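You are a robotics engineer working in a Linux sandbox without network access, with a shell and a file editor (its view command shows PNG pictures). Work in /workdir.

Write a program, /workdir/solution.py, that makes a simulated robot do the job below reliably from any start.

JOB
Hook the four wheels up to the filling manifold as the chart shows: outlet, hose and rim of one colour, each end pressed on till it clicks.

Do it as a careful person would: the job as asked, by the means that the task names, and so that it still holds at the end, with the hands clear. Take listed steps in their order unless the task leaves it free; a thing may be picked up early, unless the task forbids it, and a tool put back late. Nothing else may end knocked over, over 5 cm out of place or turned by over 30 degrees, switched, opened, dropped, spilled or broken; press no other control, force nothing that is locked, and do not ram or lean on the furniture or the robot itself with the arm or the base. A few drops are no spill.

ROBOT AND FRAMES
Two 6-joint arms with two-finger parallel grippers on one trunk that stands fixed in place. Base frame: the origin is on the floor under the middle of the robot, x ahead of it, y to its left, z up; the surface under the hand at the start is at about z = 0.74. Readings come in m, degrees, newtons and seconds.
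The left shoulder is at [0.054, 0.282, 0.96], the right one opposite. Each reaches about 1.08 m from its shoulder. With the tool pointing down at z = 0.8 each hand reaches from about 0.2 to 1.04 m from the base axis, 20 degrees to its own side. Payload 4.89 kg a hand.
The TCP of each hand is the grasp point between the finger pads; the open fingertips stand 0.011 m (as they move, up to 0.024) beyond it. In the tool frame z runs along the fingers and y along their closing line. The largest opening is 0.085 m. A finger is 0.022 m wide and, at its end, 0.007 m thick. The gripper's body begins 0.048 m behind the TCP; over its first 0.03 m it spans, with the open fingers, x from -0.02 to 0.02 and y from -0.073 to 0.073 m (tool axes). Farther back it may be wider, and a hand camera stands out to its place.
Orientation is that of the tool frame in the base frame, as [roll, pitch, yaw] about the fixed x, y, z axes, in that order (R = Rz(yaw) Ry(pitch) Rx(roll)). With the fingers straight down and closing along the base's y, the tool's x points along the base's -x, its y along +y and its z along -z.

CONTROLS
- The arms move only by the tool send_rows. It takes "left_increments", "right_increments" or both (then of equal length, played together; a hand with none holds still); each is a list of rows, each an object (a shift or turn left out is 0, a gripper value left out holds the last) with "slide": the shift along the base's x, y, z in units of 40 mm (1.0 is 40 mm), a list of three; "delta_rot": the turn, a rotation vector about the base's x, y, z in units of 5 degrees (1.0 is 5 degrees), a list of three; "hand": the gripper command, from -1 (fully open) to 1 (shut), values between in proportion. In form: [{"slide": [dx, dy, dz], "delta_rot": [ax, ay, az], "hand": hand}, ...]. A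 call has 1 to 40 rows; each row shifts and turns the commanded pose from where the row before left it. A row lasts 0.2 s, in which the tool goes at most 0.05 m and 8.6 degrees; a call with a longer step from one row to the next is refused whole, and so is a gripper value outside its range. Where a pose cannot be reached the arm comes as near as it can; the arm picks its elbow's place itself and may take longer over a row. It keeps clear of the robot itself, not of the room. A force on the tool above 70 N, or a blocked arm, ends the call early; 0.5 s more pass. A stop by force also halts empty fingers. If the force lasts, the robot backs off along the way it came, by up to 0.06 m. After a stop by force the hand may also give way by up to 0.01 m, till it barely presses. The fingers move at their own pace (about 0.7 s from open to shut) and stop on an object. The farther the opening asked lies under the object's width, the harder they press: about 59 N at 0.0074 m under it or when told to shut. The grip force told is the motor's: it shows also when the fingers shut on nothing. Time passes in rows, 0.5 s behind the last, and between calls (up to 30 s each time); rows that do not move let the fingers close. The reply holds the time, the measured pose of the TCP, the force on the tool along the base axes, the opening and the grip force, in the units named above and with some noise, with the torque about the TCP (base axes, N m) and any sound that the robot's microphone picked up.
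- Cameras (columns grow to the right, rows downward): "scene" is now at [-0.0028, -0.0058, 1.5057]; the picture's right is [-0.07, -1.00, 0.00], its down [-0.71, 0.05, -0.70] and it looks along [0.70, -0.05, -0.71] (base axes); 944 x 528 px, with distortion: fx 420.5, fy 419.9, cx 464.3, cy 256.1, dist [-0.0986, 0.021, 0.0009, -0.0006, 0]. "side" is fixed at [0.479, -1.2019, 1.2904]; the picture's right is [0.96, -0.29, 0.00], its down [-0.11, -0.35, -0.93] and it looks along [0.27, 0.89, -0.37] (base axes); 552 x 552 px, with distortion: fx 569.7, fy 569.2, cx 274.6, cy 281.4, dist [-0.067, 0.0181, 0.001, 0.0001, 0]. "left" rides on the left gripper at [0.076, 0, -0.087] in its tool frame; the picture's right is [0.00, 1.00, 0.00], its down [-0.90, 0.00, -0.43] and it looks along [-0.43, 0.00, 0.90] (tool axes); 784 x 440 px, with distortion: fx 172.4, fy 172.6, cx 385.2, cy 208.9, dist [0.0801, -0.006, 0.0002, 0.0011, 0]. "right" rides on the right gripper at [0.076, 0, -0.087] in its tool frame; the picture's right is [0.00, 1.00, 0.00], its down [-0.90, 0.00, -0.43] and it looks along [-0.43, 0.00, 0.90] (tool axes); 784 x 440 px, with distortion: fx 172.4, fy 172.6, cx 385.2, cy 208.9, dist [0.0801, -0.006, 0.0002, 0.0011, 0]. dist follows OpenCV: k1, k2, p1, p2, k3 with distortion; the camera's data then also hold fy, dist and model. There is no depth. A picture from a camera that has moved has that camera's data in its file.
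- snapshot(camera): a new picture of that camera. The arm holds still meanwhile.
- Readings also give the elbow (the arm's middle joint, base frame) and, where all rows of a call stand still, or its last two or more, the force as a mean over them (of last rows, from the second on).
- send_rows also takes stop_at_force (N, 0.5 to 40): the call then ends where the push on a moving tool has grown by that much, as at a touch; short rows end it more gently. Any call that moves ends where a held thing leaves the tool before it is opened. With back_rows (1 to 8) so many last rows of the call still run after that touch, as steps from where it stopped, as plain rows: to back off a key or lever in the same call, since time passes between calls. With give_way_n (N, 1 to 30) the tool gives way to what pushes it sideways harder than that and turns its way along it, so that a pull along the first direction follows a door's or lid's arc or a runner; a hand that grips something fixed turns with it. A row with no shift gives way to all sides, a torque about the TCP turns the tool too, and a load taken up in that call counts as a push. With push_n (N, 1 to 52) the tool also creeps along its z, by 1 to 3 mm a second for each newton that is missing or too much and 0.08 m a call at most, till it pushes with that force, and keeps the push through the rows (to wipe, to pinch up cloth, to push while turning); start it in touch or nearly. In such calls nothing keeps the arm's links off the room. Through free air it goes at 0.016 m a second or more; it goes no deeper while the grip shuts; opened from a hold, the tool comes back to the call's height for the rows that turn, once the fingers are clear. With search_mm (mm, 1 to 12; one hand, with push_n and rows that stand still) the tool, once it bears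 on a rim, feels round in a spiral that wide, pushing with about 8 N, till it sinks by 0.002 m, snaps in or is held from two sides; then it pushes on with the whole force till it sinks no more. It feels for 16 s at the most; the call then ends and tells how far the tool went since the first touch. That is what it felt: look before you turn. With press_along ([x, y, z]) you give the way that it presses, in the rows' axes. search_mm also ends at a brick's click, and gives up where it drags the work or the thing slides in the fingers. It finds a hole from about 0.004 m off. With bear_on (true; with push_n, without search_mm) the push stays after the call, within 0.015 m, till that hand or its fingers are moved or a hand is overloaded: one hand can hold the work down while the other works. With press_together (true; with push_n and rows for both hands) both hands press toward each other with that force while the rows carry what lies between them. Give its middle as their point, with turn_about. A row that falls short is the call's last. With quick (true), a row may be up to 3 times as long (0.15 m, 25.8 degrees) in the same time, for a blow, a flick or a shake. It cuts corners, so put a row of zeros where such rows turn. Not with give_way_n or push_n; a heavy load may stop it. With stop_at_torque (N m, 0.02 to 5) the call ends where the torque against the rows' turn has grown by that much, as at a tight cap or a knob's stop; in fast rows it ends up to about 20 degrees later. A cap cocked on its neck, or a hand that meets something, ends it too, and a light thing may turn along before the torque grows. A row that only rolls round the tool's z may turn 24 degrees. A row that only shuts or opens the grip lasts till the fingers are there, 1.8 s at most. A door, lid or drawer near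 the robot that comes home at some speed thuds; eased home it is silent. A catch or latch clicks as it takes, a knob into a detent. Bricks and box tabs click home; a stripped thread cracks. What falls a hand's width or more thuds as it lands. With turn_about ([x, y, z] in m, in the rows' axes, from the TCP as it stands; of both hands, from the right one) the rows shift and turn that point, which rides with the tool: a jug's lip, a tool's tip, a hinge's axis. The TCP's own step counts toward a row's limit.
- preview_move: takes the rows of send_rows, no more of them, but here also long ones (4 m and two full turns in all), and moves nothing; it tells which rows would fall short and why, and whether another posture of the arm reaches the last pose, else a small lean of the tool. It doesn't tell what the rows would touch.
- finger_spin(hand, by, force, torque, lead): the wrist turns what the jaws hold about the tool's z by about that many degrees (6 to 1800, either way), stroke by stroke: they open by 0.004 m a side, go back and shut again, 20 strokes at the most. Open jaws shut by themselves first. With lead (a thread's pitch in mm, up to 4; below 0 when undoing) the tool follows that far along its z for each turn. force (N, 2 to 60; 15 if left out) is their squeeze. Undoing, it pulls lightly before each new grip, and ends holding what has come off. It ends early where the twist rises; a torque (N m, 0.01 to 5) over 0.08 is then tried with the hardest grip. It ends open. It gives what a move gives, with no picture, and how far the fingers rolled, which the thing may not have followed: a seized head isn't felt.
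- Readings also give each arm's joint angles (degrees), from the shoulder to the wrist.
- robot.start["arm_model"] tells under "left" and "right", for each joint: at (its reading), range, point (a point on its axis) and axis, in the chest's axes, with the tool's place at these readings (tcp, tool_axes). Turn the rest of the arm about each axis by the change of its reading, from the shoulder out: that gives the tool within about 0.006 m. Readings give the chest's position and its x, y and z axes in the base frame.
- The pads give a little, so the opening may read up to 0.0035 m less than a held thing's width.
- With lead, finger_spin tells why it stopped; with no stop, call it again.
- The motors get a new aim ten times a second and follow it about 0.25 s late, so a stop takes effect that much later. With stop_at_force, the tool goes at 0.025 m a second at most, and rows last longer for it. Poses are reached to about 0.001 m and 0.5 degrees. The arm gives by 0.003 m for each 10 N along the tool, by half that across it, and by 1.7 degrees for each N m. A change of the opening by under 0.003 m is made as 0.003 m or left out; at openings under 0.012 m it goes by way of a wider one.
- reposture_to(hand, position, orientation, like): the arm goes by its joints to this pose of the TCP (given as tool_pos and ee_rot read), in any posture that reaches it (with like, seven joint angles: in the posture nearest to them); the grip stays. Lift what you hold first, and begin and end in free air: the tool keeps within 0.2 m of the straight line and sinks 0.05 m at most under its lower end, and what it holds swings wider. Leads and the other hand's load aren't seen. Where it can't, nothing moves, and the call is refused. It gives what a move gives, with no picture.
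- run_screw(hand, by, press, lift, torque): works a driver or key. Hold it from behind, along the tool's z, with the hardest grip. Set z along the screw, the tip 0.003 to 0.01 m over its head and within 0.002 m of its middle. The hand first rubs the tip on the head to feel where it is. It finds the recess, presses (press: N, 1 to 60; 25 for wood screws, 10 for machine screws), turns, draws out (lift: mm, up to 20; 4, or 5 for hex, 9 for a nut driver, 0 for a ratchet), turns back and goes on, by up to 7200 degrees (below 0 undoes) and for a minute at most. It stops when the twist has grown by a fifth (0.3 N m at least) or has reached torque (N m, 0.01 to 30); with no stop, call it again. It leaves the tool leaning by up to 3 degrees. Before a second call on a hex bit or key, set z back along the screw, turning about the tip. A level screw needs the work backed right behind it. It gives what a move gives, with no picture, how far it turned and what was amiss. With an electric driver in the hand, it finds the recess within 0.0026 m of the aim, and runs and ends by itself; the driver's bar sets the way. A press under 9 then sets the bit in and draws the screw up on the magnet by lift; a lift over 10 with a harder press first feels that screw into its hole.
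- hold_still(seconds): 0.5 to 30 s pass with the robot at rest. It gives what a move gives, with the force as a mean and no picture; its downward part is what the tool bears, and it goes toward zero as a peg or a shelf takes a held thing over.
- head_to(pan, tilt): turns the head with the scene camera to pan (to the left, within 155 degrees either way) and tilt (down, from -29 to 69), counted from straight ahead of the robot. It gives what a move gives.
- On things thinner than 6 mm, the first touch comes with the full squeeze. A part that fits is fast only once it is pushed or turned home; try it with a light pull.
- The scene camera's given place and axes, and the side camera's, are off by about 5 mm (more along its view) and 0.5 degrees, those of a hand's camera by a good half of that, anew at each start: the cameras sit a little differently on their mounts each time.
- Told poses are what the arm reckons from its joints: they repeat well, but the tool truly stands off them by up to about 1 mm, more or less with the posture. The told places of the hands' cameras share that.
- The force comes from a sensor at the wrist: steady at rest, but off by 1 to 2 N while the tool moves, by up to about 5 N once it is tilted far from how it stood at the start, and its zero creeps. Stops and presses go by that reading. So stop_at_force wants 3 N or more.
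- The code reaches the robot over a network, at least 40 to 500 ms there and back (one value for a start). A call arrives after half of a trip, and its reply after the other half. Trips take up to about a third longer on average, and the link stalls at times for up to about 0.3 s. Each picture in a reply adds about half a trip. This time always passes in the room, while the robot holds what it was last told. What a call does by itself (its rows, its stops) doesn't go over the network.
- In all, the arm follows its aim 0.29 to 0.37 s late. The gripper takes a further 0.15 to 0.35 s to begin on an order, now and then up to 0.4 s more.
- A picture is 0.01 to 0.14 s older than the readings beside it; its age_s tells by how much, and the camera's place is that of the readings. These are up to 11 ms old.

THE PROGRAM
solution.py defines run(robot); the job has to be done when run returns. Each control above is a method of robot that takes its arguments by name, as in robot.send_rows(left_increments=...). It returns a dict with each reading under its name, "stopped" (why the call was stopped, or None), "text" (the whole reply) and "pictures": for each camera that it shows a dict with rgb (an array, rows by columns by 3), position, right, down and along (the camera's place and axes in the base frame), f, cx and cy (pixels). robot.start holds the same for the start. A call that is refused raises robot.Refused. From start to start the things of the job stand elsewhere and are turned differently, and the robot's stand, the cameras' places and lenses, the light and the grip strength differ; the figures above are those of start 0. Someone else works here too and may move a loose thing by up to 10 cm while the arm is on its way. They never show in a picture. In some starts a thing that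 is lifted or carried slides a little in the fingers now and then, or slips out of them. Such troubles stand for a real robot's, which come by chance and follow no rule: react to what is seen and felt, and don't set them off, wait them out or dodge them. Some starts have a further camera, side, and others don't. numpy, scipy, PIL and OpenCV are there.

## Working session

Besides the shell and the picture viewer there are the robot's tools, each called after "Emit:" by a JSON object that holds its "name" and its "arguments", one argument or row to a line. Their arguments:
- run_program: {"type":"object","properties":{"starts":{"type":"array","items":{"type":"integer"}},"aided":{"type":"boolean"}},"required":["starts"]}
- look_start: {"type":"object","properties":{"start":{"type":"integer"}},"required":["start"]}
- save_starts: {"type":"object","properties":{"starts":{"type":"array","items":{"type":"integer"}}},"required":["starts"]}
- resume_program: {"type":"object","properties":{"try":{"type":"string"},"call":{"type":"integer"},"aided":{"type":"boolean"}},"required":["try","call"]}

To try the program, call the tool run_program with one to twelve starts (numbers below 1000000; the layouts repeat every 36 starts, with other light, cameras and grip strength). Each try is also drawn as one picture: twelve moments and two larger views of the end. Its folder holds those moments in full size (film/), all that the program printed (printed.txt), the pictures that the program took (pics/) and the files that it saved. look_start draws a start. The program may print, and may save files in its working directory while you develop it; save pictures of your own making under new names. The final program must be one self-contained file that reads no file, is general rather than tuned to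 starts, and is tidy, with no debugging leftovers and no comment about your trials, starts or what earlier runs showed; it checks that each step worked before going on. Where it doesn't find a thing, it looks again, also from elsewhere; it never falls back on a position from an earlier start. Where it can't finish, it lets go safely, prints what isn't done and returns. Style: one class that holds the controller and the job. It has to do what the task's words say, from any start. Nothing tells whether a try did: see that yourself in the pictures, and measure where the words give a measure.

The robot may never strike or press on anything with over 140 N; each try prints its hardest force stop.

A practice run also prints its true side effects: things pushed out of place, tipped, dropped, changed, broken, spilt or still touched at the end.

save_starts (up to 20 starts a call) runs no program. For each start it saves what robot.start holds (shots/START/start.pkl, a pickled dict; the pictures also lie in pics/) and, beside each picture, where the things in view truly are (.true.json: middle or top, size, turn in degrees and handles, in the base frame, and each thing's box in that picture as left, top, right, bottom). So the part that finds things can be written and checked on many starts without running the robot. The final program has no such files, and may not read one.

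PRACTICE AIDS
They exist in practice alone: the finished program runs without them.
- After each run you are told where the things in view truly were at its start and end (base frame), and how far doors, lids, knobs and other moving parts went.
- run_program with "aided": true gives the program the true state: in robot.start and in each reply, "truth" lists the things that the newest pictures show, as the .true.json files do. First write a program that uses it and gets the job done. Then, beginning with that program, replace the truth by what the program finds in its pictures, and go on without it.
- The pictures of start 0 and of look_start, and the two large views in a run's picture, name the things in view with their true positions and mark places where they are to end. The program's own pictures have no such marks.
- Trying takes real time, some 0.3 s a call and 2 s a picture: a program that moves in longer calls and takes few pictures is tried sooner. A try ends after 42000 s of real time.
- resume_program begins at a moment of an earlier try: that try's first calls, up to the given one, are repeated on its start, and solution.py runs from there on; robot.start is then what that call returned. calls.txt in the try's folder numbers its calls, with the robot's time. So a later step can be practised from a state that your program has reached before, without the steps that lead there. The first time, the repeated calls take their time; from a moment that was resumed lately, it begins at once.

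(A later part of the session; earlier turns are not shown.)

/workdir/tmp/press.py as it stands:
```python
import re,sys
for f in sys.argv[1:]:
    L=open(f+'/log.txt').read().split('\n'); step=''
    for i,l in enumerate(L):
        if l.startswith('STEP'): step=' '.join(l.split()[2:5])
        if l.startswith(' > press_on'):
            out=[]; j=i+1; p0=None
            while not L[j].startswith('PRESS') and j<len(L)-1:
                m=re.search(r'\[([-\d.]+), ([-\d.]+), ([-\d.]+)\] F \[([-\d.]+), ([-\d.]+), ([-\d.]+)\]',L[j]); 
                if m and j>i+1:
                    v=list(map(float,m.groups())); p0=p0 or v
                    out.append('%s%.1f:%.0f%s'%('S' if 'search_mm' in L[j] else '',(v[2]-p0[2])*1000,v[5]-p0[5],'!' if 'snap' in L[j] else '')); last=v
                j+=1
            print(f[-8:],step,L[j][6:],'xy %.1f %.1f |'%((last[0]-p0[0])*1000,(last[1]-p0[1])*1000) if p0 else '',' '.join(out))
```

Emit:
{"name": "run_program", "arguments": {
  "starts": [0],
  "aided": true
}}

```text
start 0: the program ran to its end; ended at 32 s after 172 calls; force stops 0; side effects: none; picture: runs/025_start0/film.png
truly, at the start (base frame, m): red filling hose middle [0.659, 0.156, 0.744]; red hose plug middle [0.655, 0.405, 0.749], turned -172.0 degrees; red valve chuck middle [0.666, -0.086, 0.749], turned -175.0 degrees; green filling hose middle [0.706, -0.086, 0.744]; green hose plug middle [0.699, 0.163, 0.749], turned -171.0 degrees; green valve chuck middle [0.713, -0.328, 0.749], turned -174.0 degrees; yellow filling hose middle [0.75, 0.227, 0.745]; yellow hose plug middle [0.757, 0.406, 0.749], turned -175.0 degrees; yellow valve chuck middle [0.74, 0.056, 0.749], turned -179.0 degrees; blue filling hose middle [0.726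, -0.255, 0.745]; blue hose plug middle [0.722, -0.076, 0.749], turned -171.0 degrees; blue valve chuck middle [0.726, -0.427, 0.749], turned -174.0 degrees; green-rimmed wheel middle [0.867, -0.271, 0.779], turned -93.0 degrees; red-rimmed wheel middle [0.855, 0.265, 0.779], turned -90.0 degrees
truly, at the end (base frame, m): red filling hose middle [0.659, 0.156, 0.744]; red hose plug middle [0.655, 0.405, 0.749], turned -172.0 degrees; red valve chuck middle [0.666, -0.086, 0.749], turned -175.0 degrees; green filling hose middle [0.706, -0.086, 0.744]; green hose plug middle [0.699, 0.163, 0.749], turned -171.0 degrees; green valve chuck middle [0.713, -0.328, 0.749], turned -174.0 degrees; yellow filling hose middle [0.75, 0.227, 0.745]; yellow hose plug middle [0.757, 0.406, 0.749], turned -175.0 degrees; yellow valve chuck middle [0.74, 0.056, 0.749], turned -179.0 degrees; blue filling hose middle [0.726, -0.255, 0.745]; blue hose plug middle [0.722, -0.076, 0.749], turned -171.0 degrees; blue valve chuck middle [0.726, -0.427, 0.749], turned -174.0 degrees; green-rimmed wheel middle [0.867, -0.271, 0.779], turned -93.0 degrees
every row is in reach
left sway sign 1 pitch -20   -   60b  60b  62b  70b  80b   -    -    -    -   60b  60b  64b  70b  80b   -    - 
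left sway sign 1 pitch  10   -   58b  58b  60b  68b  78b   -    -    -    -   58b  58b  60b  68b  78b   -    - 
left sway sign 1 pitch  40   -   58b  58b  58b  66b  76b   -    -    -    -   58b  58b  60b  66b  76b   -    - 
left sway sign 1 pitch  70   -   60b  60b  60b  66b  78b   -    -    -    -   60b  60b  60b  66b  78b   -    - 
left sway sign -1 pitch -20   -    -    -    -    -    -    -    -    -    -    -    -    -    -    -    -    - 
left sway sign -1 pitch  10   -    -    -    -    -    -    -    -    -    -    -    -    -    -    -    -    - 
left sway sign -1 pitch  40   -    -    -    -    -    -    -    -    -    -    -    -    -    -    -    -    - 
left sway sign -1 pitch  70   -    -    -    -    -    -    -    -    -    -    -    -    -    -    -    -    - 
every row is in reach
right sway sign 1 pitch  10   -   58b  58b  60b  68b  78b   -    -    -    -   58b  58b  60b  68b  78b   -    - 
right sway sign -1 pitch  10   -    -    -    -    -    -    -    -    -    -    -    -    -    -    -    -    -
```

```bash
cd /workdir && python3 tmp/press.py runs/020_* runs/024_* | grep plug | cut -c1-200
```

```text
_start38 right yellow plug True  xy 1.9 1.3 | 0.0:0 0.0:0 -6.5:1 -6.9:4 -8.8:6 -12.2:6 -13.2:10 -13.8:14 -15.0:19 -18.1:19 -19.6:22! -19.7:28 -19.5:-1 -19.4:-0
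_start38 left blue plug True  xy 0.9 2.5 | 0.0:0 0.1:0 -7.8:-3 -7.8:2 -7.9:6 -8.9:10 -12.7:9 -12.9:15 -13.6:17 -13.7:22 -15.0:23 -15.1:28 -15.2:32 -19.0:32! -18.7:7 -18.6:2 -18.6:1
_start38 left green plug False  xy -5.2 -2.1 | 0.0:0 0.2:0 -4.2:1 S-18.3:2 -18.3:-0 26.2:-1
_start38 left green plug False  xy -6.7 -5.2 | 0.0:0 0.2:-0 -2.7:2 S-16.4:2 -16.4:1 25.1:-1
_start38 left green plug False  xy -1.4 0.6 | 0.0:0 0.1:0 -16.7:0 24.5:-1
_start38 left green plug True {('green', 'plug'): -10} xy -7.9 1.9 | 0.0:0 0.1:-0 -13.2:0 -14.9:2 -16.5:4 -16.7:9 -16.8:14 -17.0:19 -17.1:24 -17.2:28 -17.3:33 -17.2:38 -17.3:41 -17.6:45 -31.8:29 -31.3
_start38 left green plug True  xy 0.3 2.3 | 0.0:0 0.1:0 -10.0:-4 -8.0:5 -10.5:5 -12.6:6 -14.6:9 -15.4:13 -16.0:16 -19.2:16! -20.6:20 -20.6:24 -20.4:5 -20.1:3 -20.0:-3
_start38 left red plug True  xy 2.3 1.1 | 0.0:0 0.1:-0 -5.5:2 -5.6:6 -8.1:7 -8.6:11 -12.8:10 -13.0:16 -13.8:20 -13.9:24 -15.7:26 -15.8:31 -15.9:36 -16.1:41 -19.9:40! -19.2:4 -19.1:2 -19.0:0
_start39 left green plug True  xy 0.2 -1.3 | 0.0:0 0.0:0 -11.0:1 -11.0:6 -11.4:11 -12.2:14 -13.1:16 -16.4:16! -17.4:19 -17.4:24 -17.6:28 -17.4:6 -17.3:2 -17.2:1
_start39 left blue plug True  xy 0.1 -2.2 | 0.0:0 0.1:-0 -10.7:-1 -10.7:5 -13.3:6 -13.8:11 -15.1:16 -17.3:17 -19.8:18! -19.8:24 -19.8:30 -19.9:-2 -19.9:1 -19.9:0
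_start39 left yellow plug True  xy -0.2 -1.0 | 0.0:0 0.2:0 -7.5:-1 -7.5:4 -7.6:8 -8.7:12 -12.5:11 -12.6:15 -13.2:19 -13.4:23 -13.7:28 -17.9:26! -18.5:2 -18.4:0 -18.4:0
_start39 left red plug True  xy 0.8 -1.7 | 0.0:0 0.0:0 -12.3:-4 -12.3:0 -12.4:6 -13.2:9 -13.9:13 -14.9:17 -18.4:17! -19.6:21 -19.6:25 -19.4:5 -19.3:1 -19.2:-2
_start42 left red plug True  xy 0.7 -6.3 | 0.0:0 -0.1:0 -4.3:1 S-12.5:1 -12.4:-3 -12.5:4 -12.9:8 -13.7:14 -14.4:17 -15.0:22 -19.4:20! -19.5:24 -19.2:3 -19.1:-0
_start42 right yellow plug False {('red', 'chuck'): 10} xy 0.0 0.0 | 0.0:0
_start42 right yellow plug False {('red', 'chuck'): 10} xy 0.0 0.0 | 0.0:0
_start42 right yellow plug False {('red', 'chuck'): 10} xy 0.0 0.0 | 0.0:0
_start42 right yellow plug False {('red', 'chuck'): 10} xy 0.0 0.0 | 0.0:0
_start42 left yellow plug False {('red', 'chuck'): 10} xy 4.4 -3.3 | 0.0:0 0.2:0 -2.8:1 S-8.8:1 -8.2:0 -8.2:5 -8.4:10 -9.1:14 -9.2:19 -9.1:3 -9.0:-0 -7.3:3
_start42 left yellow plug True {('red', 'chuck'): 10, ('yellow', 'plug'): 30} xy 0.3 -6.2 | 0.0:0 0.1:-0 -4.0:2 S-9.5:2 -8.7:1 -8.8:6 -8.9:11 -12.7:10 -12.8:14 -13.7:18 -13.9:22 -15.0:26 -15.1:31 -15.
_start48 right red plug False  xy -5.6 2.9 | 0.0:0 0.0:-0 -4.2:1 S-18.2:1 -18.0:0 26.3:-1
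_start48 right red plug False  xy -7.6 6.0 | 0.0:0 -0.1:0 -3.8:1 S-17.7:1 -17.6:1 25.6:-0
_start48 right red plug False  xy -0.5 -0.5 | 0.0:0 0.1:0 -15.4:4 -15.4:1 -14.8:0 25.9:-1
_start48 right red plug True {('red', 'plug'): -50} xy -4.4 2.7 | 0.0:0 0.0:-0 -5.2:0 -5.8:5 -6.7:7 -13.4:3 -15.5:4 -15.7:7 -15.8:12 -15.8:17 -15.9:23 -15.8:28 -15.8:33 -15.9:38 -15.9:42 -16.9:46 -26.
_start48 left yellow plug True {('red', 'plug'): -50} xy -0.5 1.4 | 0.0:0 0.1:-0 -7.7:1 -7.7:5 -7.9:12 -11.8:8 -12.3:12 -12.9:19 -13.0:23 -14.2:26 -14.2:32 -14.4:37 -19.1:35! -18.5:0 -18.4:2 -18.4:1
_start48 left yellow chuck True {('red', 'plug'): -50} xy -3.7 0.7 | 0.0:0 0.1:-0 -6.0:1 S-7.9:2 -7.6:2 -7.6:7 -7.7:12 -7.9:17 -8.8:20 -8.9:25 -12.7:22! -13.2:0 -13.2:0 -13.2:-3
_start48 right blue plug True {('red', 'plug'): -50} xy -1.0 -0.4 | 0.0:0 0.0:-0 -7.0:-1 -7.0:4 -7.5:9 -11.9:8 -12.0:12 -12.7:17 -13.9:23 -14.0:28 -14.1:32 -18.7:30! -18.1:-3 -18.1:1 -18.1:-1 -18.1:0
_start48 right blue chuck True {('red', 'plug'): -50} xy -1.5 0.5 | 0.0:0 0.0:-0 -7.5:1 -7.5:6 -7.6:11 -8.7:16 -8.9:20 -9.8:23 -10.0:28 -13.8:26! -14.7:-1 -14.6:-0
_start48 right green chuck True {('red', 'plug'): -50} xy -6.8 2.5 | 0.0:0 0.1:-0 -4.8:2 S-7.0:-1 -7.5:-2 -7.6:5 -7.7:11 -7.7:16 -9.2:20 -9.3:27 -13.2:24! -12.4:-6 -12.8:2
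_start48 left green plug True {('red', 'plug'): -50} xy 0.1 0.2 | 0.0:0 -0.2:-0 -11.2:-3 -11.2:1 -11.7:5 -13.4:8 -14.2:12 -15.2:16 -15.9:21 -19.8:18! -19.9:23 -20.0:28 -19.7:5 -19.6:3 -19.4:-2
_start48 right red chuck True {('red', 'plug'): -50} xy -0.9 0.6 | 0.0:0 0.2:0 -5.4:1 -5.5:6 -5.7:10 -6.0:14 -7.1:17 -7.5:21 -8.1:23 -8.9:26 -9.1:32 -13.9:30! -13.4:6 -13.3:3 -13.3:1
_start48 left red plug True  xy 0.1 1.1 | 0.0:0 0.1:0 -8.9:0 -9.0:4 -11.8:6 -12.9:9 -13.7:14 -14.6:18 -15.1:21 -19.2:19! -19.2:24 -19.4:29 -19.0:4 -18.8:1
_start51 right blue plug True  xy -0.1 0.2 | 0.0:0 -0.1:0 -8.1:1 -8.1:6 -8.3:11 -12.4:9 -12.8:15 -13.2:18 -14.0:24 -14.1:28 -15.4:31 -15.5:37 -19.3:34! -19.2:4 -19.2:-0 -19.1:0
_start51 right green plug True  xy -0.6 0.3 | 0.0:0 0.2:0 -7.7:-0 -7.8:4 -7.9:9 -11.7:9 -12.0:15 -12.6:18 -13.6:22 -13.8:26 -14.3:31 -18.5:29! -18.2:2 -18.2:0 -18.1:0
_start51 right yellow plug True  xy 2.1 -0.2 | 0.0:0 0.2:0 -5.5:1 -5.6:6 -6.7:8 -7.1:11 -11.2:9 -11.4:14 -12.2:17 -12.4:23 -13.5:26 -13.5:30 -13.7:35 -18.2:34! -18.0:5 -18.0:2 -17.9:0
_start51 right red plug True  xy -0.7 0.0 | 0.0:0 0.1:0 -7.0:0 -7.0:5 -7.1:10 -10.9:8 -11.3:13 -11.4:16 -11.9:20 -13.1:23 -13.3:29 -17.6:28! -17.4:4 -17.3:0 -17.2:0
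_start60 left red plug True  xy 0.5 1.2 | 0.0:0 0.0:0 -11.2:-3 -11.2:0 -11.4:6 -13.1:9 -14.1:13 -15.0:17 -18.0:16 -19.6:20! -19.6:25 -19.4:2 -19.4:-0 -19.4:3
_start60 left yellow plug True  xy 0.6 1.6 | 0.0:0 0.0:0 -10.2:-4 -10.2:1 -10.2:5 -11.8:7 -12.4:11 -13.1:15 -14.3:19 -18.4:18! -18.4:24 -18.1:0 -18.1:1
_start60 left blue plug True  xy 2.0 0.8 | 0.0:0 0.1:-0 -8.5:-1 -8.5:3 -8.6:8 -11.9:8 -12.8:12 -13.0:16 -13.7:20 -15.1:22 -16.2:26 -18.6:26! -18.4:5 -18.4:3 -18.3:0
_start60 left green plug True  xy 0.0 0.7 | 0.0:0 0.1:0 -7.7:1 -7.8:6 -8.5:10 -12.1:8 -12.7:14 -13.2:17 -13.6:20 -14.9:24 -15.1:28 -19.0:27! -18.6:5 -18.4:1
_start62 right green plug True  xy -1.3 -1.5 | 0.0:0 0.0:-0 -7.1:-0 -7.0:1 -7.1:7 -10.2:7 -11.2:11 -11.8:15 -12.9:19 -16.9:18! -17.0:24 -17.2:30 -16.6:0 -16.6:0 -16.6:0
_start62 right blue plug True {('blue', 'plug'): -30} xy -0.9 0.0 | 0.0:0 0.1:0 -5.3:-0 -5.4:5 -6.7:10 -9.8:9 -10.3:14 -11.3:19 -11.4:24 -11.5:29 -11.6:35 -11.8:41 -12.2:44 -15.1:44 -15.4:48 -15.3:4 -
_start62 left yellow plug True  xy -0.4 0.7 | 0.0:0 0.1:0 -7.0:1 -7.1:6 -7.2:12 -11.2:8 -11.7:14 -11.9:18 -12.7:22 -12.8:28 -17.0:26! -17.7:-2 -17.7:-0 -17.7:1
_start62 left red plug True  xy -0.6 0.3 | 0.0:0 0.1:0 -8.0:0 -8.0:4 -8.2:9 -11.8:9 -12.7:15 -13.3:19 -14.2:23 -18.3:21! -18.3:26 -18.1:1 -18.1:2 -18.2:0
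_start66 left green plug True  xy -1.7 0.5 | 0.0:0 0.2:-0 -10.5:-5 -10.2:-0 -10.4:4 -12.1:5 -12.9:9 -13.5:13 -14.5:17 -17.7:17! -18.5:22 -18.6:27 -18.4:3 -18.4:0
_start66 right blue plug True  xy 0.4 -1.9 | 0.0:0 0.1:0 -7.9:2 -7.9:7 -9.4:10 -9.9:13 -14.1:11 -14.3:16 -14.8:21 -15.3:24 -16.2:28 -16.3:33 -20.1:32! -19.9:5 -20.0:0 -19.9:1
_start66 left yellow plug True  xy -0.1 -0.7 | 0.0:0 0.1:0 -11.9:1 -12.0:6 -12.5:11 -13.3:14 -13.9:17 -17.7:17! -17.7:21 -17.7:26 -17.6:4 -17.6:1
_start66 left red plug True  xy -0.6 -0.9 | 0.0:0 0.0:0 -7.3:1 -7.3:6 -7.7:11 -11.3:8 -11.8:14 -12.1:16 -12.4:22 -13.3:26 -14.5:30 -14.7:34 -15.3:39 -22.0:31! -21.5:4 -21.4:1
_start42 left red plug True  xy -0.6 -2.9 | 0.0:0 0.1:0 -8.2:-0 -8.2:3 -8.4:10 -11.8:9 -12.8:14 -13.2:18 -14.0:22 -18.5:19! -18.5:25 -18.2:2 -18.2:0 -18.2:0
_start42 left yellow plug False  xy -1.8 0.1 | 0.0:0 0.1:0 -5.3:2 -5.4:6 -5.5:11 -5.4:17 -5.6:22 -5.1:3 -5.1:1 25.9:-1
_start42 left yellow plug False  xy -0.7 -0.3 | 0.0:0 0.0:0 -4.9:2 -4.9:7 -5.0:13 -5.1:18 -5.1:23 -4.6:4 -3.7:0 25.8:-1
_start42 left yellow plug False  xy 0.1 -0.9 | 0.0:0 -0.1:-0 -1.2:1 -4.0:-0 -7.1:1 -10.2:0 -13.5:1 -16.4:0 -18.7:0 -18.7:-0 -18.7:0 -18.7:0 -21.9:1 -22.7:1 -22.7:1 -22.7:1 -22.7:1 -22.7:1 -22.7:1 -22.
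_start42 left yellow plug True  xy 0.4 -1.1 | 0.0:0 0.2:0 -9.7:-0 -9.6:3 -9.8:11 -13.8:9 -13.9:14 -14.4:17 -14.6:23 -15.9:26 -16.0:30 -16.1:35 -20.4:33! -20.0:2 -19.9:1 -20.0:0
_start42 left blue plug True  xy 1.4 -2.1 | 0.0:0 0.0:0 -7.9:1 -7.9:5 -9.1:9 -10.1:11 -13.8:10 -13.9:16 -14.7:19 -15.0:23 -15.4:28 -19.0:26 -20.2:29! -20.1:5 -20.0:1
_start42 left green plug False  xy 0.2 0.0 | 0.0:0 0.1:-0 -4.9:2 -5.0:6 -5.1:11 -5.0:4 -3.9:0 26.3:0
_start42 left green plug False  xy -0.1 0.6 | 0.0:0 0.1:0 -4.9:1 -4.9:5 -5.0:10 -4.8:3 -4.8:1 26.0:-1
_start42 left green plug False  xy 1.1 0.1 | 0.0:0 0.1:-0 -3.9:1 -3.9:5 -4.0:10 -3.9:4 -3.8:0 26.8:-1
_start42 left green plug False  xy 0.1 -0.2 | 0.0:0 0.4:1 -5.0:1 -4.9:6 -5.0:10 -4.9:3 -4.9:1 26.3:-0
_start42 left green plug False  xy 0.7 0.2 | 0.0:0 0.1:-0 -6.7:1 -6.8:5 -7.0:10 -7.2:14 -7.3:19 -6.9:6 -6.8:1 27.2:-0
_start42 left green plug True  xy -2.1 -2.4 | 0.0:0 0.1:0 -4.4:1 S-10.0:2 -9.3:0 -9.4:6 -9.6:10 -13.5:10 -13.9:13 -14.4:18 -14.9:22 -15.5:24 -19.9:22! -19.9:28 -19.6:6 -19.5:2 -19.4:-2
_start48 right red plug True  xy 1.3 -0.8 | 0.0:0 0.0:0 -10.5:-2 -10.5:2 -12.0:6 -13.3:8 -13.8:12 -14.7:16 -15.3:20 -19.6:17! -19.7:23 -19.7:28 -19.5:4 -19.5:1 -19.4:3
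_start48 left yellow plug True  xy -0.8 0.8 | 0.0:0 0.0:0 -9.3:1 -9.4:7 -9.7:12 -13.7:10 -13.8:14 -14.5:18 -14.7:23 -16.2:27 -16.3:33 -16.5:37 -20.5:36! -20.2:0 -20.2:-1 -20.2:2
_start48 left blue plug True  xy 0.1 1.1 | 0.0:0 0.0:0 -7.9:-3 -7.8:3 -8.0:7 -9.1:10 -9.1:14 -12.9:14 -13.0:19 -14.3:22 -14.4:26 -14.6:31 -18.7:28! -18.9:1 -18.8:1 -18.8:1 -18.8:2
_start48 left green plug True  xy -0.3 1.4 | 0.0:0 0.1:0 -11.8:1 -11.8:6 -12.1:11 -12.8:14 -13.8:17 -14.2:20 -17.8:18! -18.0:24 -18.1:29 -17.9:6 -17.9:3 -17.8:-2
_start74 right yellow plug True  xy 0.0 0.2 | 0.0:0 0.1:0 -8.0:-0 -8.0:6 -9.2:10 -12.8:9 -13.3:14 -13.9:20 -14.6:24 -14.7:30 -19.0:26! -18.8:-0 -19.0:-0 -19.0:0
_start74 right red plug True  xy 0.4 1.6 | 0.0:0 0.0:-0 -8.5:-1 -8.5:5 -8.7:8 -12.4:7 -12.8:11 -13.5:15 -14.0:18 -14.8:23 -19.0:21! -19.1:26 -18.9:5 -18.7:3
_start74 left blue plug True  xy 0.6 0.9 | 0.0:0 0.1:-0 -9.0:-1 -9.0:4 -9.3:8 -13.1:7 -13.3:11 -14.3:16 -15.0:19 -17.8:20 -20.0:22! -20.1:26 -19.7:5 -19.6:1
_start75 left green plug True  xy 0.7 0.3 | 0.0:0 -0.3:0 -10.9:-3 -10.8:2 -10.9:8 -12.7:10 -13.5:14 -13.9:19 -14.1:24 -14.7:29 -14.9:33 -20.5:29! -20.3:1 -20.2:0 -20.2:-1
_start75 left red plug True  xy 1.1 0.9 | 0.0:0 0.1:-0 -9.9:-0 -9.9:3 -10.0:9 -13.6:8 -13.8:13 -14.8:17 -15.0:22 -18.3:21 -20.5:23! -20.5:30 -19.9:2 -19.8:0
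_start75 right blue plug True  xy 0.7 0.2 | 0.0:0 0.1:1 -12.1:2 -12.1:6 -12.5:11 -13.4:15 -13.9:17 -17.6:16! -18.3:19 -18.4:25 -18.5:29 -18.3:5 -18.3:3
_start78 left red plug True  xy 0.7 -0.2 | 0.0:0 0.0:-0 -10.4:-1 -10.5:4 -10.8:8 -13.3:9 -14.1:13 -14.6:16 -17.3:18 -19.8:19! -19.9:25 -19.7:2 -19.6:-1 -19.7:3
_start78 left yellow plug True  xy 0.2 -0.7 | 0.0:0 -0.1:0 -8.1:0 -8.0:5 -8.6:10 -12.2:9 -12.5:14 -13.2:17 -13.5:22 -14.5:24 -14.6:29 -14.8:34 -15.1:38 -19.1:37! -18.9:4 -18.8:1 -18.8:-0
_start78 right blue plug True  xy -0.5 -1.0 | 0.0:0 0.1:0 -9.6:-3 -9.6:3 -10.8:7 -11.9:13 -12.9:16 -15.2:18 -17.7:20! -17.7:26 -17.4:-3 -17.4:1
_start78 right green plug True  xy -1.1 -0.1 | 0.0:0 0.0:0 -7.9:-1 -7.7:3 -10.5:4 -11.9:7 -12.8:10 -13.5:14 -14.3:18 -18.3:17! -18.4:22 -18.5:28 -18.2:2 -18.1:1
_start84 right red plug True  xy 1.0 -0.3 | 0.0:0 0.1:-0 -9.3:1 -9.3:6 -9.7:11 -13.7:9 -13.9:13 -14.3:18 -14.8:23 -15.5:25 -20.0:24! -19.4:1 -19.4:1 -19.4:-3
_start84 left yellow plug True  xy -0.2 0.2 | 0.0:0 0.1:-0 -11.9:1 -12.0:6 -12.7:11 -13.5:14 -14.4:18 -17.7:17! -18.1:23 -18.2:29 -17.8:2 -17.8:-0 -17.8:0
_start84 left blue plug True  xy -1.3 -0.6 | 0.0:0 0.0:0 -12.1:2 -12.1:6 -12.5:10 -13.1:13 -14.0:17 -16.6:17 -18.6:19! -18.7:24 -18.9:28 -18.6:5 -18.5:3
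_start84 left green plug True  xy -1.3 -0.8 | 0.0:0 0.1:-0 -8.1:1 -8.2:6 -9.0:9 -12.7:9 -12.8:13 -13.8:16 -14.0:21 -15.6:22 -15.7:28 -15.9:33 -19.7:32! -19.0:5 -18.8:1
_start87 left yellow plug True  xy 0.9 0.1 | 0.0:0 0.1:0 -7.2:-1 -7.2:4 -8.4:7 -12.2:7 -12.7:11 -13.4:16 -14.0:20 -14.9:25 -15.4:30 -15.4:34 -19.6:32! -19.3:-3 -19.3:-0 -19.3:-0
_start87 left red plug True  xy 0.5 -0.8 | 0.0:0 0.0:-0 -9.8:-2 -9.6:2 -11.1:6 -12.0:8 -12.9:11 -13.7:15 -16.3:16 -16.4:20 -19.0:22! -19.1:28 -18.6:4 -18.5:1
_start87 right blue plug False  xy -1.0 -0.1 | 0.0:0 0.1:0 -5.1:1 -5.1:6 -5.2:10 -5.4:15 -5.6:20 -5.3:4 -5.3:0 27.1:0
_start87 right blue plug False  xy -1.2 0.3 | 0.0:0 0.2:0 -4.9:1 -5.1:5 -5.0:10 -5.2:16 -5.4:21 -5.0:4 -4.4:-0 26.8:-0
_start87 right blue plug False  xy 1.5 -0.3 | 0.0:0 0.1:-0 -6.6:0 -6.8:6 -8.1:10 -8.2:16 -8.4:21 -7.8:3 -6.7:-0 26.1:-1
_start87 right blue plug True [('blue', 'plug')] xy -1.3 -1.2 | 0.0:0 0.2:-0 -8.8:1 -8.8:6 -9.6:10 -10.5:14 -11.0:18 -11.3:22 -11.5:27 -11.7:32 -12.2:37 -13.2:39 -13.5:45 -14.1:49 -13.3:8 -13.1:2 -12.
_start87 left green plug True  xy 0.5 -0.9 | 0.0:0 0.0:0 -10.7:-3 -10.7:3 -12.2:6 -12.7:10 -13.2:14 -14.2:18 -14.9:21 -18.9:18! -19.0:23 -19.1:28 -18.9:5 -18.9:1
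_start96 left red plug False  xy -1.0 0.3 | 0.0:0 0.2:-0 -5.6:1 -5.5:7 -5.5:12 -5.6:18 -5.1:1 25.1:-1
_start96 left red plug True [('red', 'plug')] xy 0.2 0.8 | 0.0:0 0.0:-0 -9.4:-3 -7.3:7 -9.8:8 -10.7:13 -10.9:18 -11.9:22 -12.0:27 -12.2:33 -12.5:36 -17.3:34 -20.8:32 -24.5:32 -24.2:1 -24.1:-0 -24.1:-0
_start96 left yellow plug True  xy -0.3 0.7 | 0.0:0 0.0:-0 -8.8:0 -8.8:4 -8.9:10 -12.8:10 -13.0:14 -13.8:18 -14.7:24 -14.8:29 -19.0:24! -18.8:-1 -18.8:-1 -18.7:-0
_start96 right blue plug True  xy 0.0 -0.5 | 0.0:0 0.0:0 -8.0:-1 -8.0:3 -8.1:8 -11.8:7 -12.3:12 -13.0:14 -13.2:20 -14.0:22 -14.2:28 -14.9:32 -15.4:35 -18.9:34! -18.9:5 -18.8:2 -18.7:0
_start96 left green plug True  xy 0.0 0.5 | 0.0:0 0.1:-0 -11.2:-3 -11.3:3 -12.5:6 -13.1:11 -13.6:14 -14.3:17 -14.7:21 -19.4:18! -19.5:24 -19.6:29 -19.3:6 -19.2:1 -19.1:-3
```

```bash
cd /workdir && python3 tmp/press.py runs/020_* runs/024_* | grep -E "^_start[0-9]+ [a-z]+ [a-z]+ chuck" | sed 's/{.*}//' | cut -c1-200
```

```text
_start38 left yellow chuck True  xy -0.5 1.2 | 0.0:0 0.2:0 -5.6:0 S-9.4:0 -8.7:1 -8.7:6 -8.8:11 -9.1:16 -12.2:16! -13.6:19 -13.7:25 -13.3:2 -13.2:0 -13.2:0
_start38 right blue chuck True  xy 0.2 -0.4 | 0.0:0 0.0:-0 -6.5:1 -6.6:7 -7.4:10 -8.5:14 -9.7:18 -13.2:16! -13.7:21 -13.7:28 -13.4:-0 -13.4:-0 -13.5:-0
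_start38 right green chuck True  xy -1.6 -0.3 | 0.0:0 -0.1:0 -6.9:1 -7.0:8 -7.4:13 -8.3:18 -10.7:18 -13.0:20! -13.0:25 -12.9:-2 -12.9:0
_start38 left red chuck True  xy -8.5 2.3 | 0.0:0 0.0:-0 -4.2:1 S-9.4:-3 -8.6:-2 -8.7:5 -8.9:12 -9.6:17 -10.2:23 -11.5:28 -11.7:35 -11.8:43 -18.2:30 -12.2:-5 -13.4:-1 -14.6:-1 -15.1:-2
_start39 right green chuck True  xy 0.3 1.1 | 0.0:0 0.0:-0 -6.5:2 -6.6:7 -7.2:12 -8.2:16 -9.9:17 -12.7:17! -12.8:23 -12.8:29 -12.6:2 -12.5:-2
_start39 right blue chuck True  xy 0.2 -1.5 | 0.0:0 -0.1:-0 -6.2:1 -6.2:5 -6.4:10 -7.3:14 -8.0:17 -8.1:22 -9.7:24 -9.8:29 -10.0:34 -10.1:37 -14.5:35! -14.3:8 -14.2:0
_start39 left yellow chuck True  xy -0.5 -1.0 | 0.0:0 -0.1:0 -6.1:0 -6.2:6 -6.4:11 -7.7:14 -8.4:17 -9.5:21 -9.6:24 -9.8:29 -13.7:28! -13.5:4 -13.4:-1 -13.4:0
_start39 left red chuck True  xy -0.1 -1.6 | 0.0:0 0.1:-0 -6.0:0 -6.1:6 -6.7:11 -7.6:13 -7.9:20 -8.3:23 -9.5:27 -9.6:33 -9.8:37 -15.1:35! -14.7:2 -14.7:-0 -14.7:0
_start42 left red chuck True  xy -0.6 -2.5 | 0.0:0 0.1:0 -9.8:2 -12.5:3 -13.1:7 -13.4:15 -13.5:19 -13.9:25 -14.2:32 -25.3:15 -23.3:-1
_start42 left yellow chuck True  xy -8.1 4.8 | 0.0:0 -0.1:-0 -4.4:1 S-9.7:9 -9.0:10 -9.1:14 -9.2:19 -9.4:24 -10.8:26 -10.9:30 -11.6:34 -15.6:34! -15.2:5 -15.0:-0 -15.0:-1
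_start42 right blue chuck False  xy 0.0 0.0 | 0.0:0
_start42 right blue chuck False  xy 0.0 0.0 | 0.0:0
_start42 right blue chuck False  xy 0.0 0.0 | 0.0:0
_start42 right blue chuck False  xy 0.0 0.0 | 0.0:0
_start48 left yellow chuck True  xy -3.7 0.7 | 0.0:0 0.1:-0 -6.0:1 S-7.9:2 -7.6:2 -7.6:7 -7.7:12 -7.9:17 -8.8:20 -8.9:25 -12.7:22! -13.2:0 -13.2:0 -13.2:-3
_start48 right blue chuck True  xy -1.5 0.5 | 0.0:0 0.0:-0 -7.5:1 -7.5:6 -7.6:11 -8.7:16 -8.9:20 -9.8:23 -10.0:28 -13.8:26! -14.7:-1 -14.6:-0
_start48 right green chuck True  xy -6.8 2.5 | 0.0:0 0.1:-0 -4.8:2 S-7.0:-1 -7.5:-2 -7.6:5 -7.7:11 -7.7:16 -9.2:20 -9.3:27 -13.2:24! -12.4:-6 -12.8:2
_start48 right red chuck True  xy -0.9 0.6 | 0.0:0 0.2:0 -5.4:1 -5.5:6 -5.7:10 -6.0:14 -7.1:17 -7.5:21 -8.1:23 -8.9:26 -9.1:32 -13.9:30! -13.4:6 -13.3:3 -13.3:1
_start51 right blue chuck True  xy -0.4 1.6 | 0.0:0 0.1:-1 -4.4:1 S-7.2:1 -7.2:1 -7.3:6 -7.4:11 -8.1:15 -8.8:20 -12.8:18! -12.9:23 -13.0:27 -12.7:3 -12.6:0 -12.6:0
_start51 right green chuck True  xy -2.1 0.0 | 0.0:0 0.0:-0 -4.9:-0 -5.0:7 -6.0:12 -6.2:16 -7.7:21 -8.8:26 -12.7:24! -11.3:-6 -12.1:-1 -12.1:2
_start51 left yellow chuck True  xy -1.0 4.1 | 0.0:0 0.1:0 -4.7:1 S-8.5:1 -7.9:3 -7.9:5 -8.0:12 -8.4:16 -9.4:20 -10.3:25 -14.0:22! -14.1:28 -13.8:4 -13.7:-1
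_start51 left red chuck True  xy 0.0 0.3 | 0.0:0 0.0:-0 -6.8:0 -7.3:6 -7.8:10 -9.0:14 -9.8:19 -12.8:19! -14.0:21 -14.1:27 -13.8:-2 -13.8:1
_start60 left red chuck True  xy -2.9 0.6 | 0.0:0 0.0:0 -6.4:1 -7.0:7 -7.5:12 -9.0:18 -11.3:17 -13.8:19! -13.8:27 -12.7:-6 -13.7:-1 -13.7:2
_start60 left yellow chuck True  xy -10.8 2.4 | 0.0:0 0.0:0 -4.9:1 S-7.2:8 -6.7:8 -6.8:13 -7.8:17 -8.3:21 -12.7:21! -12.8:25 -12.5:2 -12.5:0 -12.5:0
_start60 right blue chuck True  xy -1.6 0.5 | 0.0:0 0.1:-0 -6.8:-3 -6.9:3 -7.1:7 -7.6:11 -8.9:15 -9.6:18 -13.7:17! -13.8:20 -13.8:26 -13.6:4 -13.5:2 -13.5:0 -13.6:1
_start60 right green chuck True  xy -4.7 -2.2 | 0.0:0 0.0:-0 -4.6:1 S-7.7:1 -7.3:0 -7.4:6 -7.5:13 -7.9:18 -10.6:18 -12.3:22! -12.4:28 -12.2:-3 -12.2:-0
_start62 right green chuck True  xy -15.1 1.7 | 0.0:0 0.0:-0 -6.0:2 S-7.5:8 -7.5:8 -7.6:13 -7.8:20 -9.0:24 -9.2:32 -13.6:30! -12.0:-4 -13.3:0 -13.3:0
_start62 right blue chuck True  xy -2.7 2.0 | 0.0:0 -0.1:-0 -3.2:1 S-7.0:2 -6.5:1 -6.5:6 -6.6:12 -6.7:16 -7.0:22 -8.3:23 -8.5:29 -12.8:27! -12.5:1 -12.5:-0
_start62 left yellow chuck True  xy -3.4 3.2 | 0.0:0 0.0:-1 -3.3:1 S-9.0:-3 -8.4:-4 -8.4:2 -8.5:7 -8.7:12 -8.9:17 -9.3:20 -13.4:19! -13.4:24 -13.3:4 -13.2:2
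_start62 left red chuck True  xy -1.6 1.4 | 0.0:0 -0.7:0 -7.0:0 -7.1:7 -7.3:13 -7.5:17 -8.9:22 -9.6:26 -9.7:31 -14.1:28! -13.7:-2 -13.7:0 -13.8:4
_start66 right green chuck True  xy -0.7 -0.6 | 0.0:0 0.0:-0 -7.0:1 -7.0:7 -7.4:14 -8.1:17 -9.2:22 -12.2:22 -13.6:25! -13.4:-2 -13.5:1
_start66 right blue chuck True  xy -1.1 -1.7 | 0.0:0 0.1:0 -5.9:2 -6.0:7 -6.3:11 -6.6:15 -8.0:18 -8.1:24 -9.8:26 -9.9:31 -10.0:36 -10.6:40 -12.6:41 -18.5:35 -18.3:3 -18.3:2 -18.4:1 -18.4:0
_start66 left yellow chuck True  xy -3.5 5.4 | 0.0:0 0.0:-0 -5.4:0 S-8.4:10 -8.3:10 -8.3:13 -8.3:18 -8.4:24 -8.6:28 -13.0:26! -12.9:-0 -12.9:-0 -12.9:0
_start66 left red chuck True  xy -1.1 0.1 | 0.0:0 0.1:-0 -5.3:-0 S-8.5:-0 -7.8:0 -7.9:7 -8.0:14 -8.7:18 -12.7:16! -12.7:22 -12.8:28 -12.6:-0 -12.6:-0 -12.6:0
_start42 left red chuck True  xy -0.8 0.6 | 0.0:0 0.1:0 -7.8:2 -7.9:8 -8.7:12 -9.5:17 -12.0:17 -14.1:18! -14.1:25 -14.0:-0 -14.0:0
_start42 left yellow chuck True  xy 0.3 -0.5 | 0.0:0 0.0:-0 -7.4:1 -7.5:6 -8.2:10 -8.4:14 -8.9:18 -9.1:22 -10.3:25 -10.4:30 -14.8:30! -14.6:2 -14.4:0 -14.4:1
_start42 right blue chuck True  xy -9.5 3.9 | 0.0:0 0.2:-0 -4.5:-0 S-7.1:7 -7.1:7 -7.2:13 -7.3:18 -7.5:23 -7.9:26 -11.8:25! -12.4:-1 -12.3:-1
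_start42 right green chuck True  xy -11.6 6.6 | 0.0:0 0.0:0 -5.3:1 S-7.0:10 -6.9:7 -7.0:14 -7.2:21 -8.6:25 -8.7:32 -13.1:28! -11.2:-6 -12.4:-1 -12.9:-0 -12.9:3
_start48 left red chuck True  xy -4.3 0.3 | 0.0:0 0.1:-0 -6.3:1 -6.4:7 -6.7:14 -7.9:19 -9.2:22 -10.1:27 -10.2:32 -14.6:31! -13.4:-6 -14.1:-2 -14.3:0 -14.3:3
_start48 left yellow chuck True  xy -0.5 1.2 | 0.0:0 0.1:0 -6.9:0 -7.0:6 -7.3:11 -8.4:12 -9.4:17 -10.2:21 -10.3:25 -14.5:24! -14.3:0 -14.3:1
_start48 right blue chuck True  xy -10.7 5.9 | 0.0:0 0.0:-0 -6.1:1 S-8.1:10 -7.9:7 -8.1:12 -8.2:18 -9.2:22 -9.4:26 -13.1:25! -13.3:0 -13.3:1
_start48 right green chuck True  xy -2.9 0.7 | 0.0:0 0.1:0 -4.8:2 S-7.7:2 -7.4:2 -7.5:8 -7.6:14 -8.4:19 -11.0:20 -12.0:23! -13.2:28 -13.2:-1 -13.2:0
_start74 left yellow chuck True  xy -1.0 1.0 | 0.0:0 -0.6:-0 -6.4:1 -6.4:5 -6.7:10 -7.6:13 -8.6:17 -9.8:21 -9.8:25 -10.0:29 -13.9:28! -13.7:3 -13.6:1 -13.8:-0
_start74 left red chuck True  xy -12.1 -2.5 | 0.0:0 0.1:0 -6.0:2 S-8.0:10 -7.8:9 -7.9:16 -8.3:22 -9.1:26 -13.8:23! -13.1:-5 -13.6:-1
_start75 right green chuck True  xy -0.3 -0.1 | 0.0:0 -0.1:0 -6.0:-0 -6.1:5 -6.3:11 -7.2:15 -7.6:20 -10.9:19 -12.6:21! -12.7:28 -12.4:1 -12.4:-0 -12.4:0
_start75 left red chuck True  xy -0.6 2.3 | 0.0:0 0.2:0 -7.7:-0 -8.1:5 -9.5:9 -10.2:14 -11.1:18 -14.8:17! -14.9:24 -15.0:28 -14.6:-0 -14.6:-0 -14.6:0
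_start75 left blue chuck True  xy -3.0 2.6 | 0.0:0 0.0:0 -1.9:1 S-7.0:-1 -6.6:-3 -6.6:1 -6.7:6 -6.8:11 -6.9:15 -7.7:19 -11.5:17! -11.5:22 -11.6:26 -11.3:6 -11.3:2
_start78 left red chuck True  xy -2.5 0.6 | 0.0:0 0.2:-0 -7.1:-0 -7.2:6 -7.4:12 -7.6:16 -7.9:22 -9.5:26 -9.6:32 -10.0:37 -14.4:33! -14.0:-2 -14.0:-1 -14.0:2
_start78 left yellow chuck True  xy -0.3 0.3 | 0.0:0 0.1:0 -6.0:0 -6.1:5 -7.5:9 -8.3:14 -8.8:17 -11.5:17 -12.0:22 -13.5:24! -13.3:4 -13.3:-0 -13.3:1
_start78 right blue chuck True  xy 0.3 0.7 | 0.0:0 0.1:-0 -7.0:2 -7.1:7 -7.5:12 -8.7:14 -9.2:18 -13.4:16! -13.4:21 -13.5:25 -13.4:5 -13.3:-0
_start78 right green chuck True  xy -6.8 5.2 | 0.0:0 0.0:-0 -5.2:0 S-6.6:9 -6.7:9 -6.8:16 -7.8:19 -8.2:24 -12.7:21! -12.8:28 -12.2:-5 -12.5:-1
_start84 left red chuck True  xy -0.3 0.4 | 0.0:0 0.1:-0 -6.8:1 -6.9:8 -7.3:14 -8.4:17 -9.3:23 -13.5:21! -13.5:26 -13.2:-1 -13.2:-2 -13.3:0
_start84 left yellow chuck True  xy 0.0 -1.2 | 0.0:0 0.1:-0 -7.2:1 -7.3:6 -7.9:9 -8.7:13 -9.6:16 -13.3:16! -13.3:21 -13.4:26 -13.2:3 -13.1:-1 -13.1:0
_start84 left blue chuck True  xy -4.6 -1.6 | 0.0:0 -0.1:0 -4.3:1 S-7.9:-1 -7.5:-1 -7.5:3 -7.6:8 -7.6:12 -7.8:16 -8.2:20 -11.7:20! -11.8:24 -11.9:28 -11.6:7 -11.4:3 -11.4:0 -11.3:0
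_start84 right green chuck True  xy -6.2 1.4 | 0.0:0 -0.1:-0 -4.8:2 S-5.9:1 -5.8:-0 -6.0:7 -9.1:7 -9.2:14 -9.5:20 -10.5:22 -10.7:29 -14.6:26! -13.2:-7 -14.8:-3 -15.1:-0
_start87 left yellow chuck True [('yellow', 'chuck')] xy -1.7 4.3 | 0.0:0 0.0:0 -5.0:1 S-9.1:-1 -8.3:-2 -8.4:3 -8.5:8 -9.0:13 -9.5:19 -10.1:23 -11.3:27 -11.4:30 -13.5:34 -16.7:32 -21.7:30 -21.3:4 -21.
_start87 left yellow chuck True  xy -0.4 0.2 | 0.0:0 0.1:0 -6.6:6 -7.5:11 -7.9:16 -8.4:21 -8.6:25 -10.5:28 -10.6:32 -10.7:38 -14.8:36! -14.4:3 -14.4:-0
_start87 left red chuck True  xy 1.2 -0.2 | 0.0:0 0.1:-0 -7.0:1 -7.1:7 -7.6:13 -8.6:17 -9.4:23 -13.5:20! -13.5:27 -13.2:-2 -13.2:-2 -13.2:-0
_start87 right blue chuck True  xy -1.8 -1.0 | 0.0:0 0.2:0 -6.3:1 -6.3:6 -6.7:11 -7.1:16 -8.3:19 -8.6:23 -11.9:22! -12.6:-0 -12.6:-2
_start87 right green chuck True  xy -2.8 0.9 | 0.0:0 0.1:-0 -7.0:1 -7.0:8 -7.3:15 -7.6:20 -8.8:24 -9.9:29 -10.1:35 -13.9:33! -12.9:-5 -13.6:-2 -13.7:0
_start96 left red chuck True  xy -1.1 0.3 | 0.0:0 0.0:0 -6.7:-2 -6.8:4 -6.9:11 -8.2:15 -8.8:19 -13.0:16! -13.0:24 -13.1:30 -12.8:-3 -12.8:0
_start96 left yellow chuck True  xy 0.8 0.3 | 0.0:0 0.1:-0 -7.6:1 -7.6:6 -8.2:11 -8.7:14 -9.7:19 -13.6:17! -13.6:23 -13.7:28 -13.5:2 -13.5:0
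_start96 right blue chuck True  xy -1.4 2.9 | 0.0:0 0.1:0 -0.7:2 S-5.0:2 -4.8:1 -4.8:6 -4.9:12 -5.2:16 -6.5:20 -7.6:23 -7.7:28 -8.0:32 -10.5:33! -10.5:3 -10.5:1
_start96 right green chuck True  xy -4.9 7.0 | 0.0:0 0.0:0 -4.8:1 S-6.9:6 -6.3:6 -6.3:12 -6.5:18 -7.7:23 -11.2:21! -10.4:-6 -11.3:-2 -12.1:-2 -12.1:2
```

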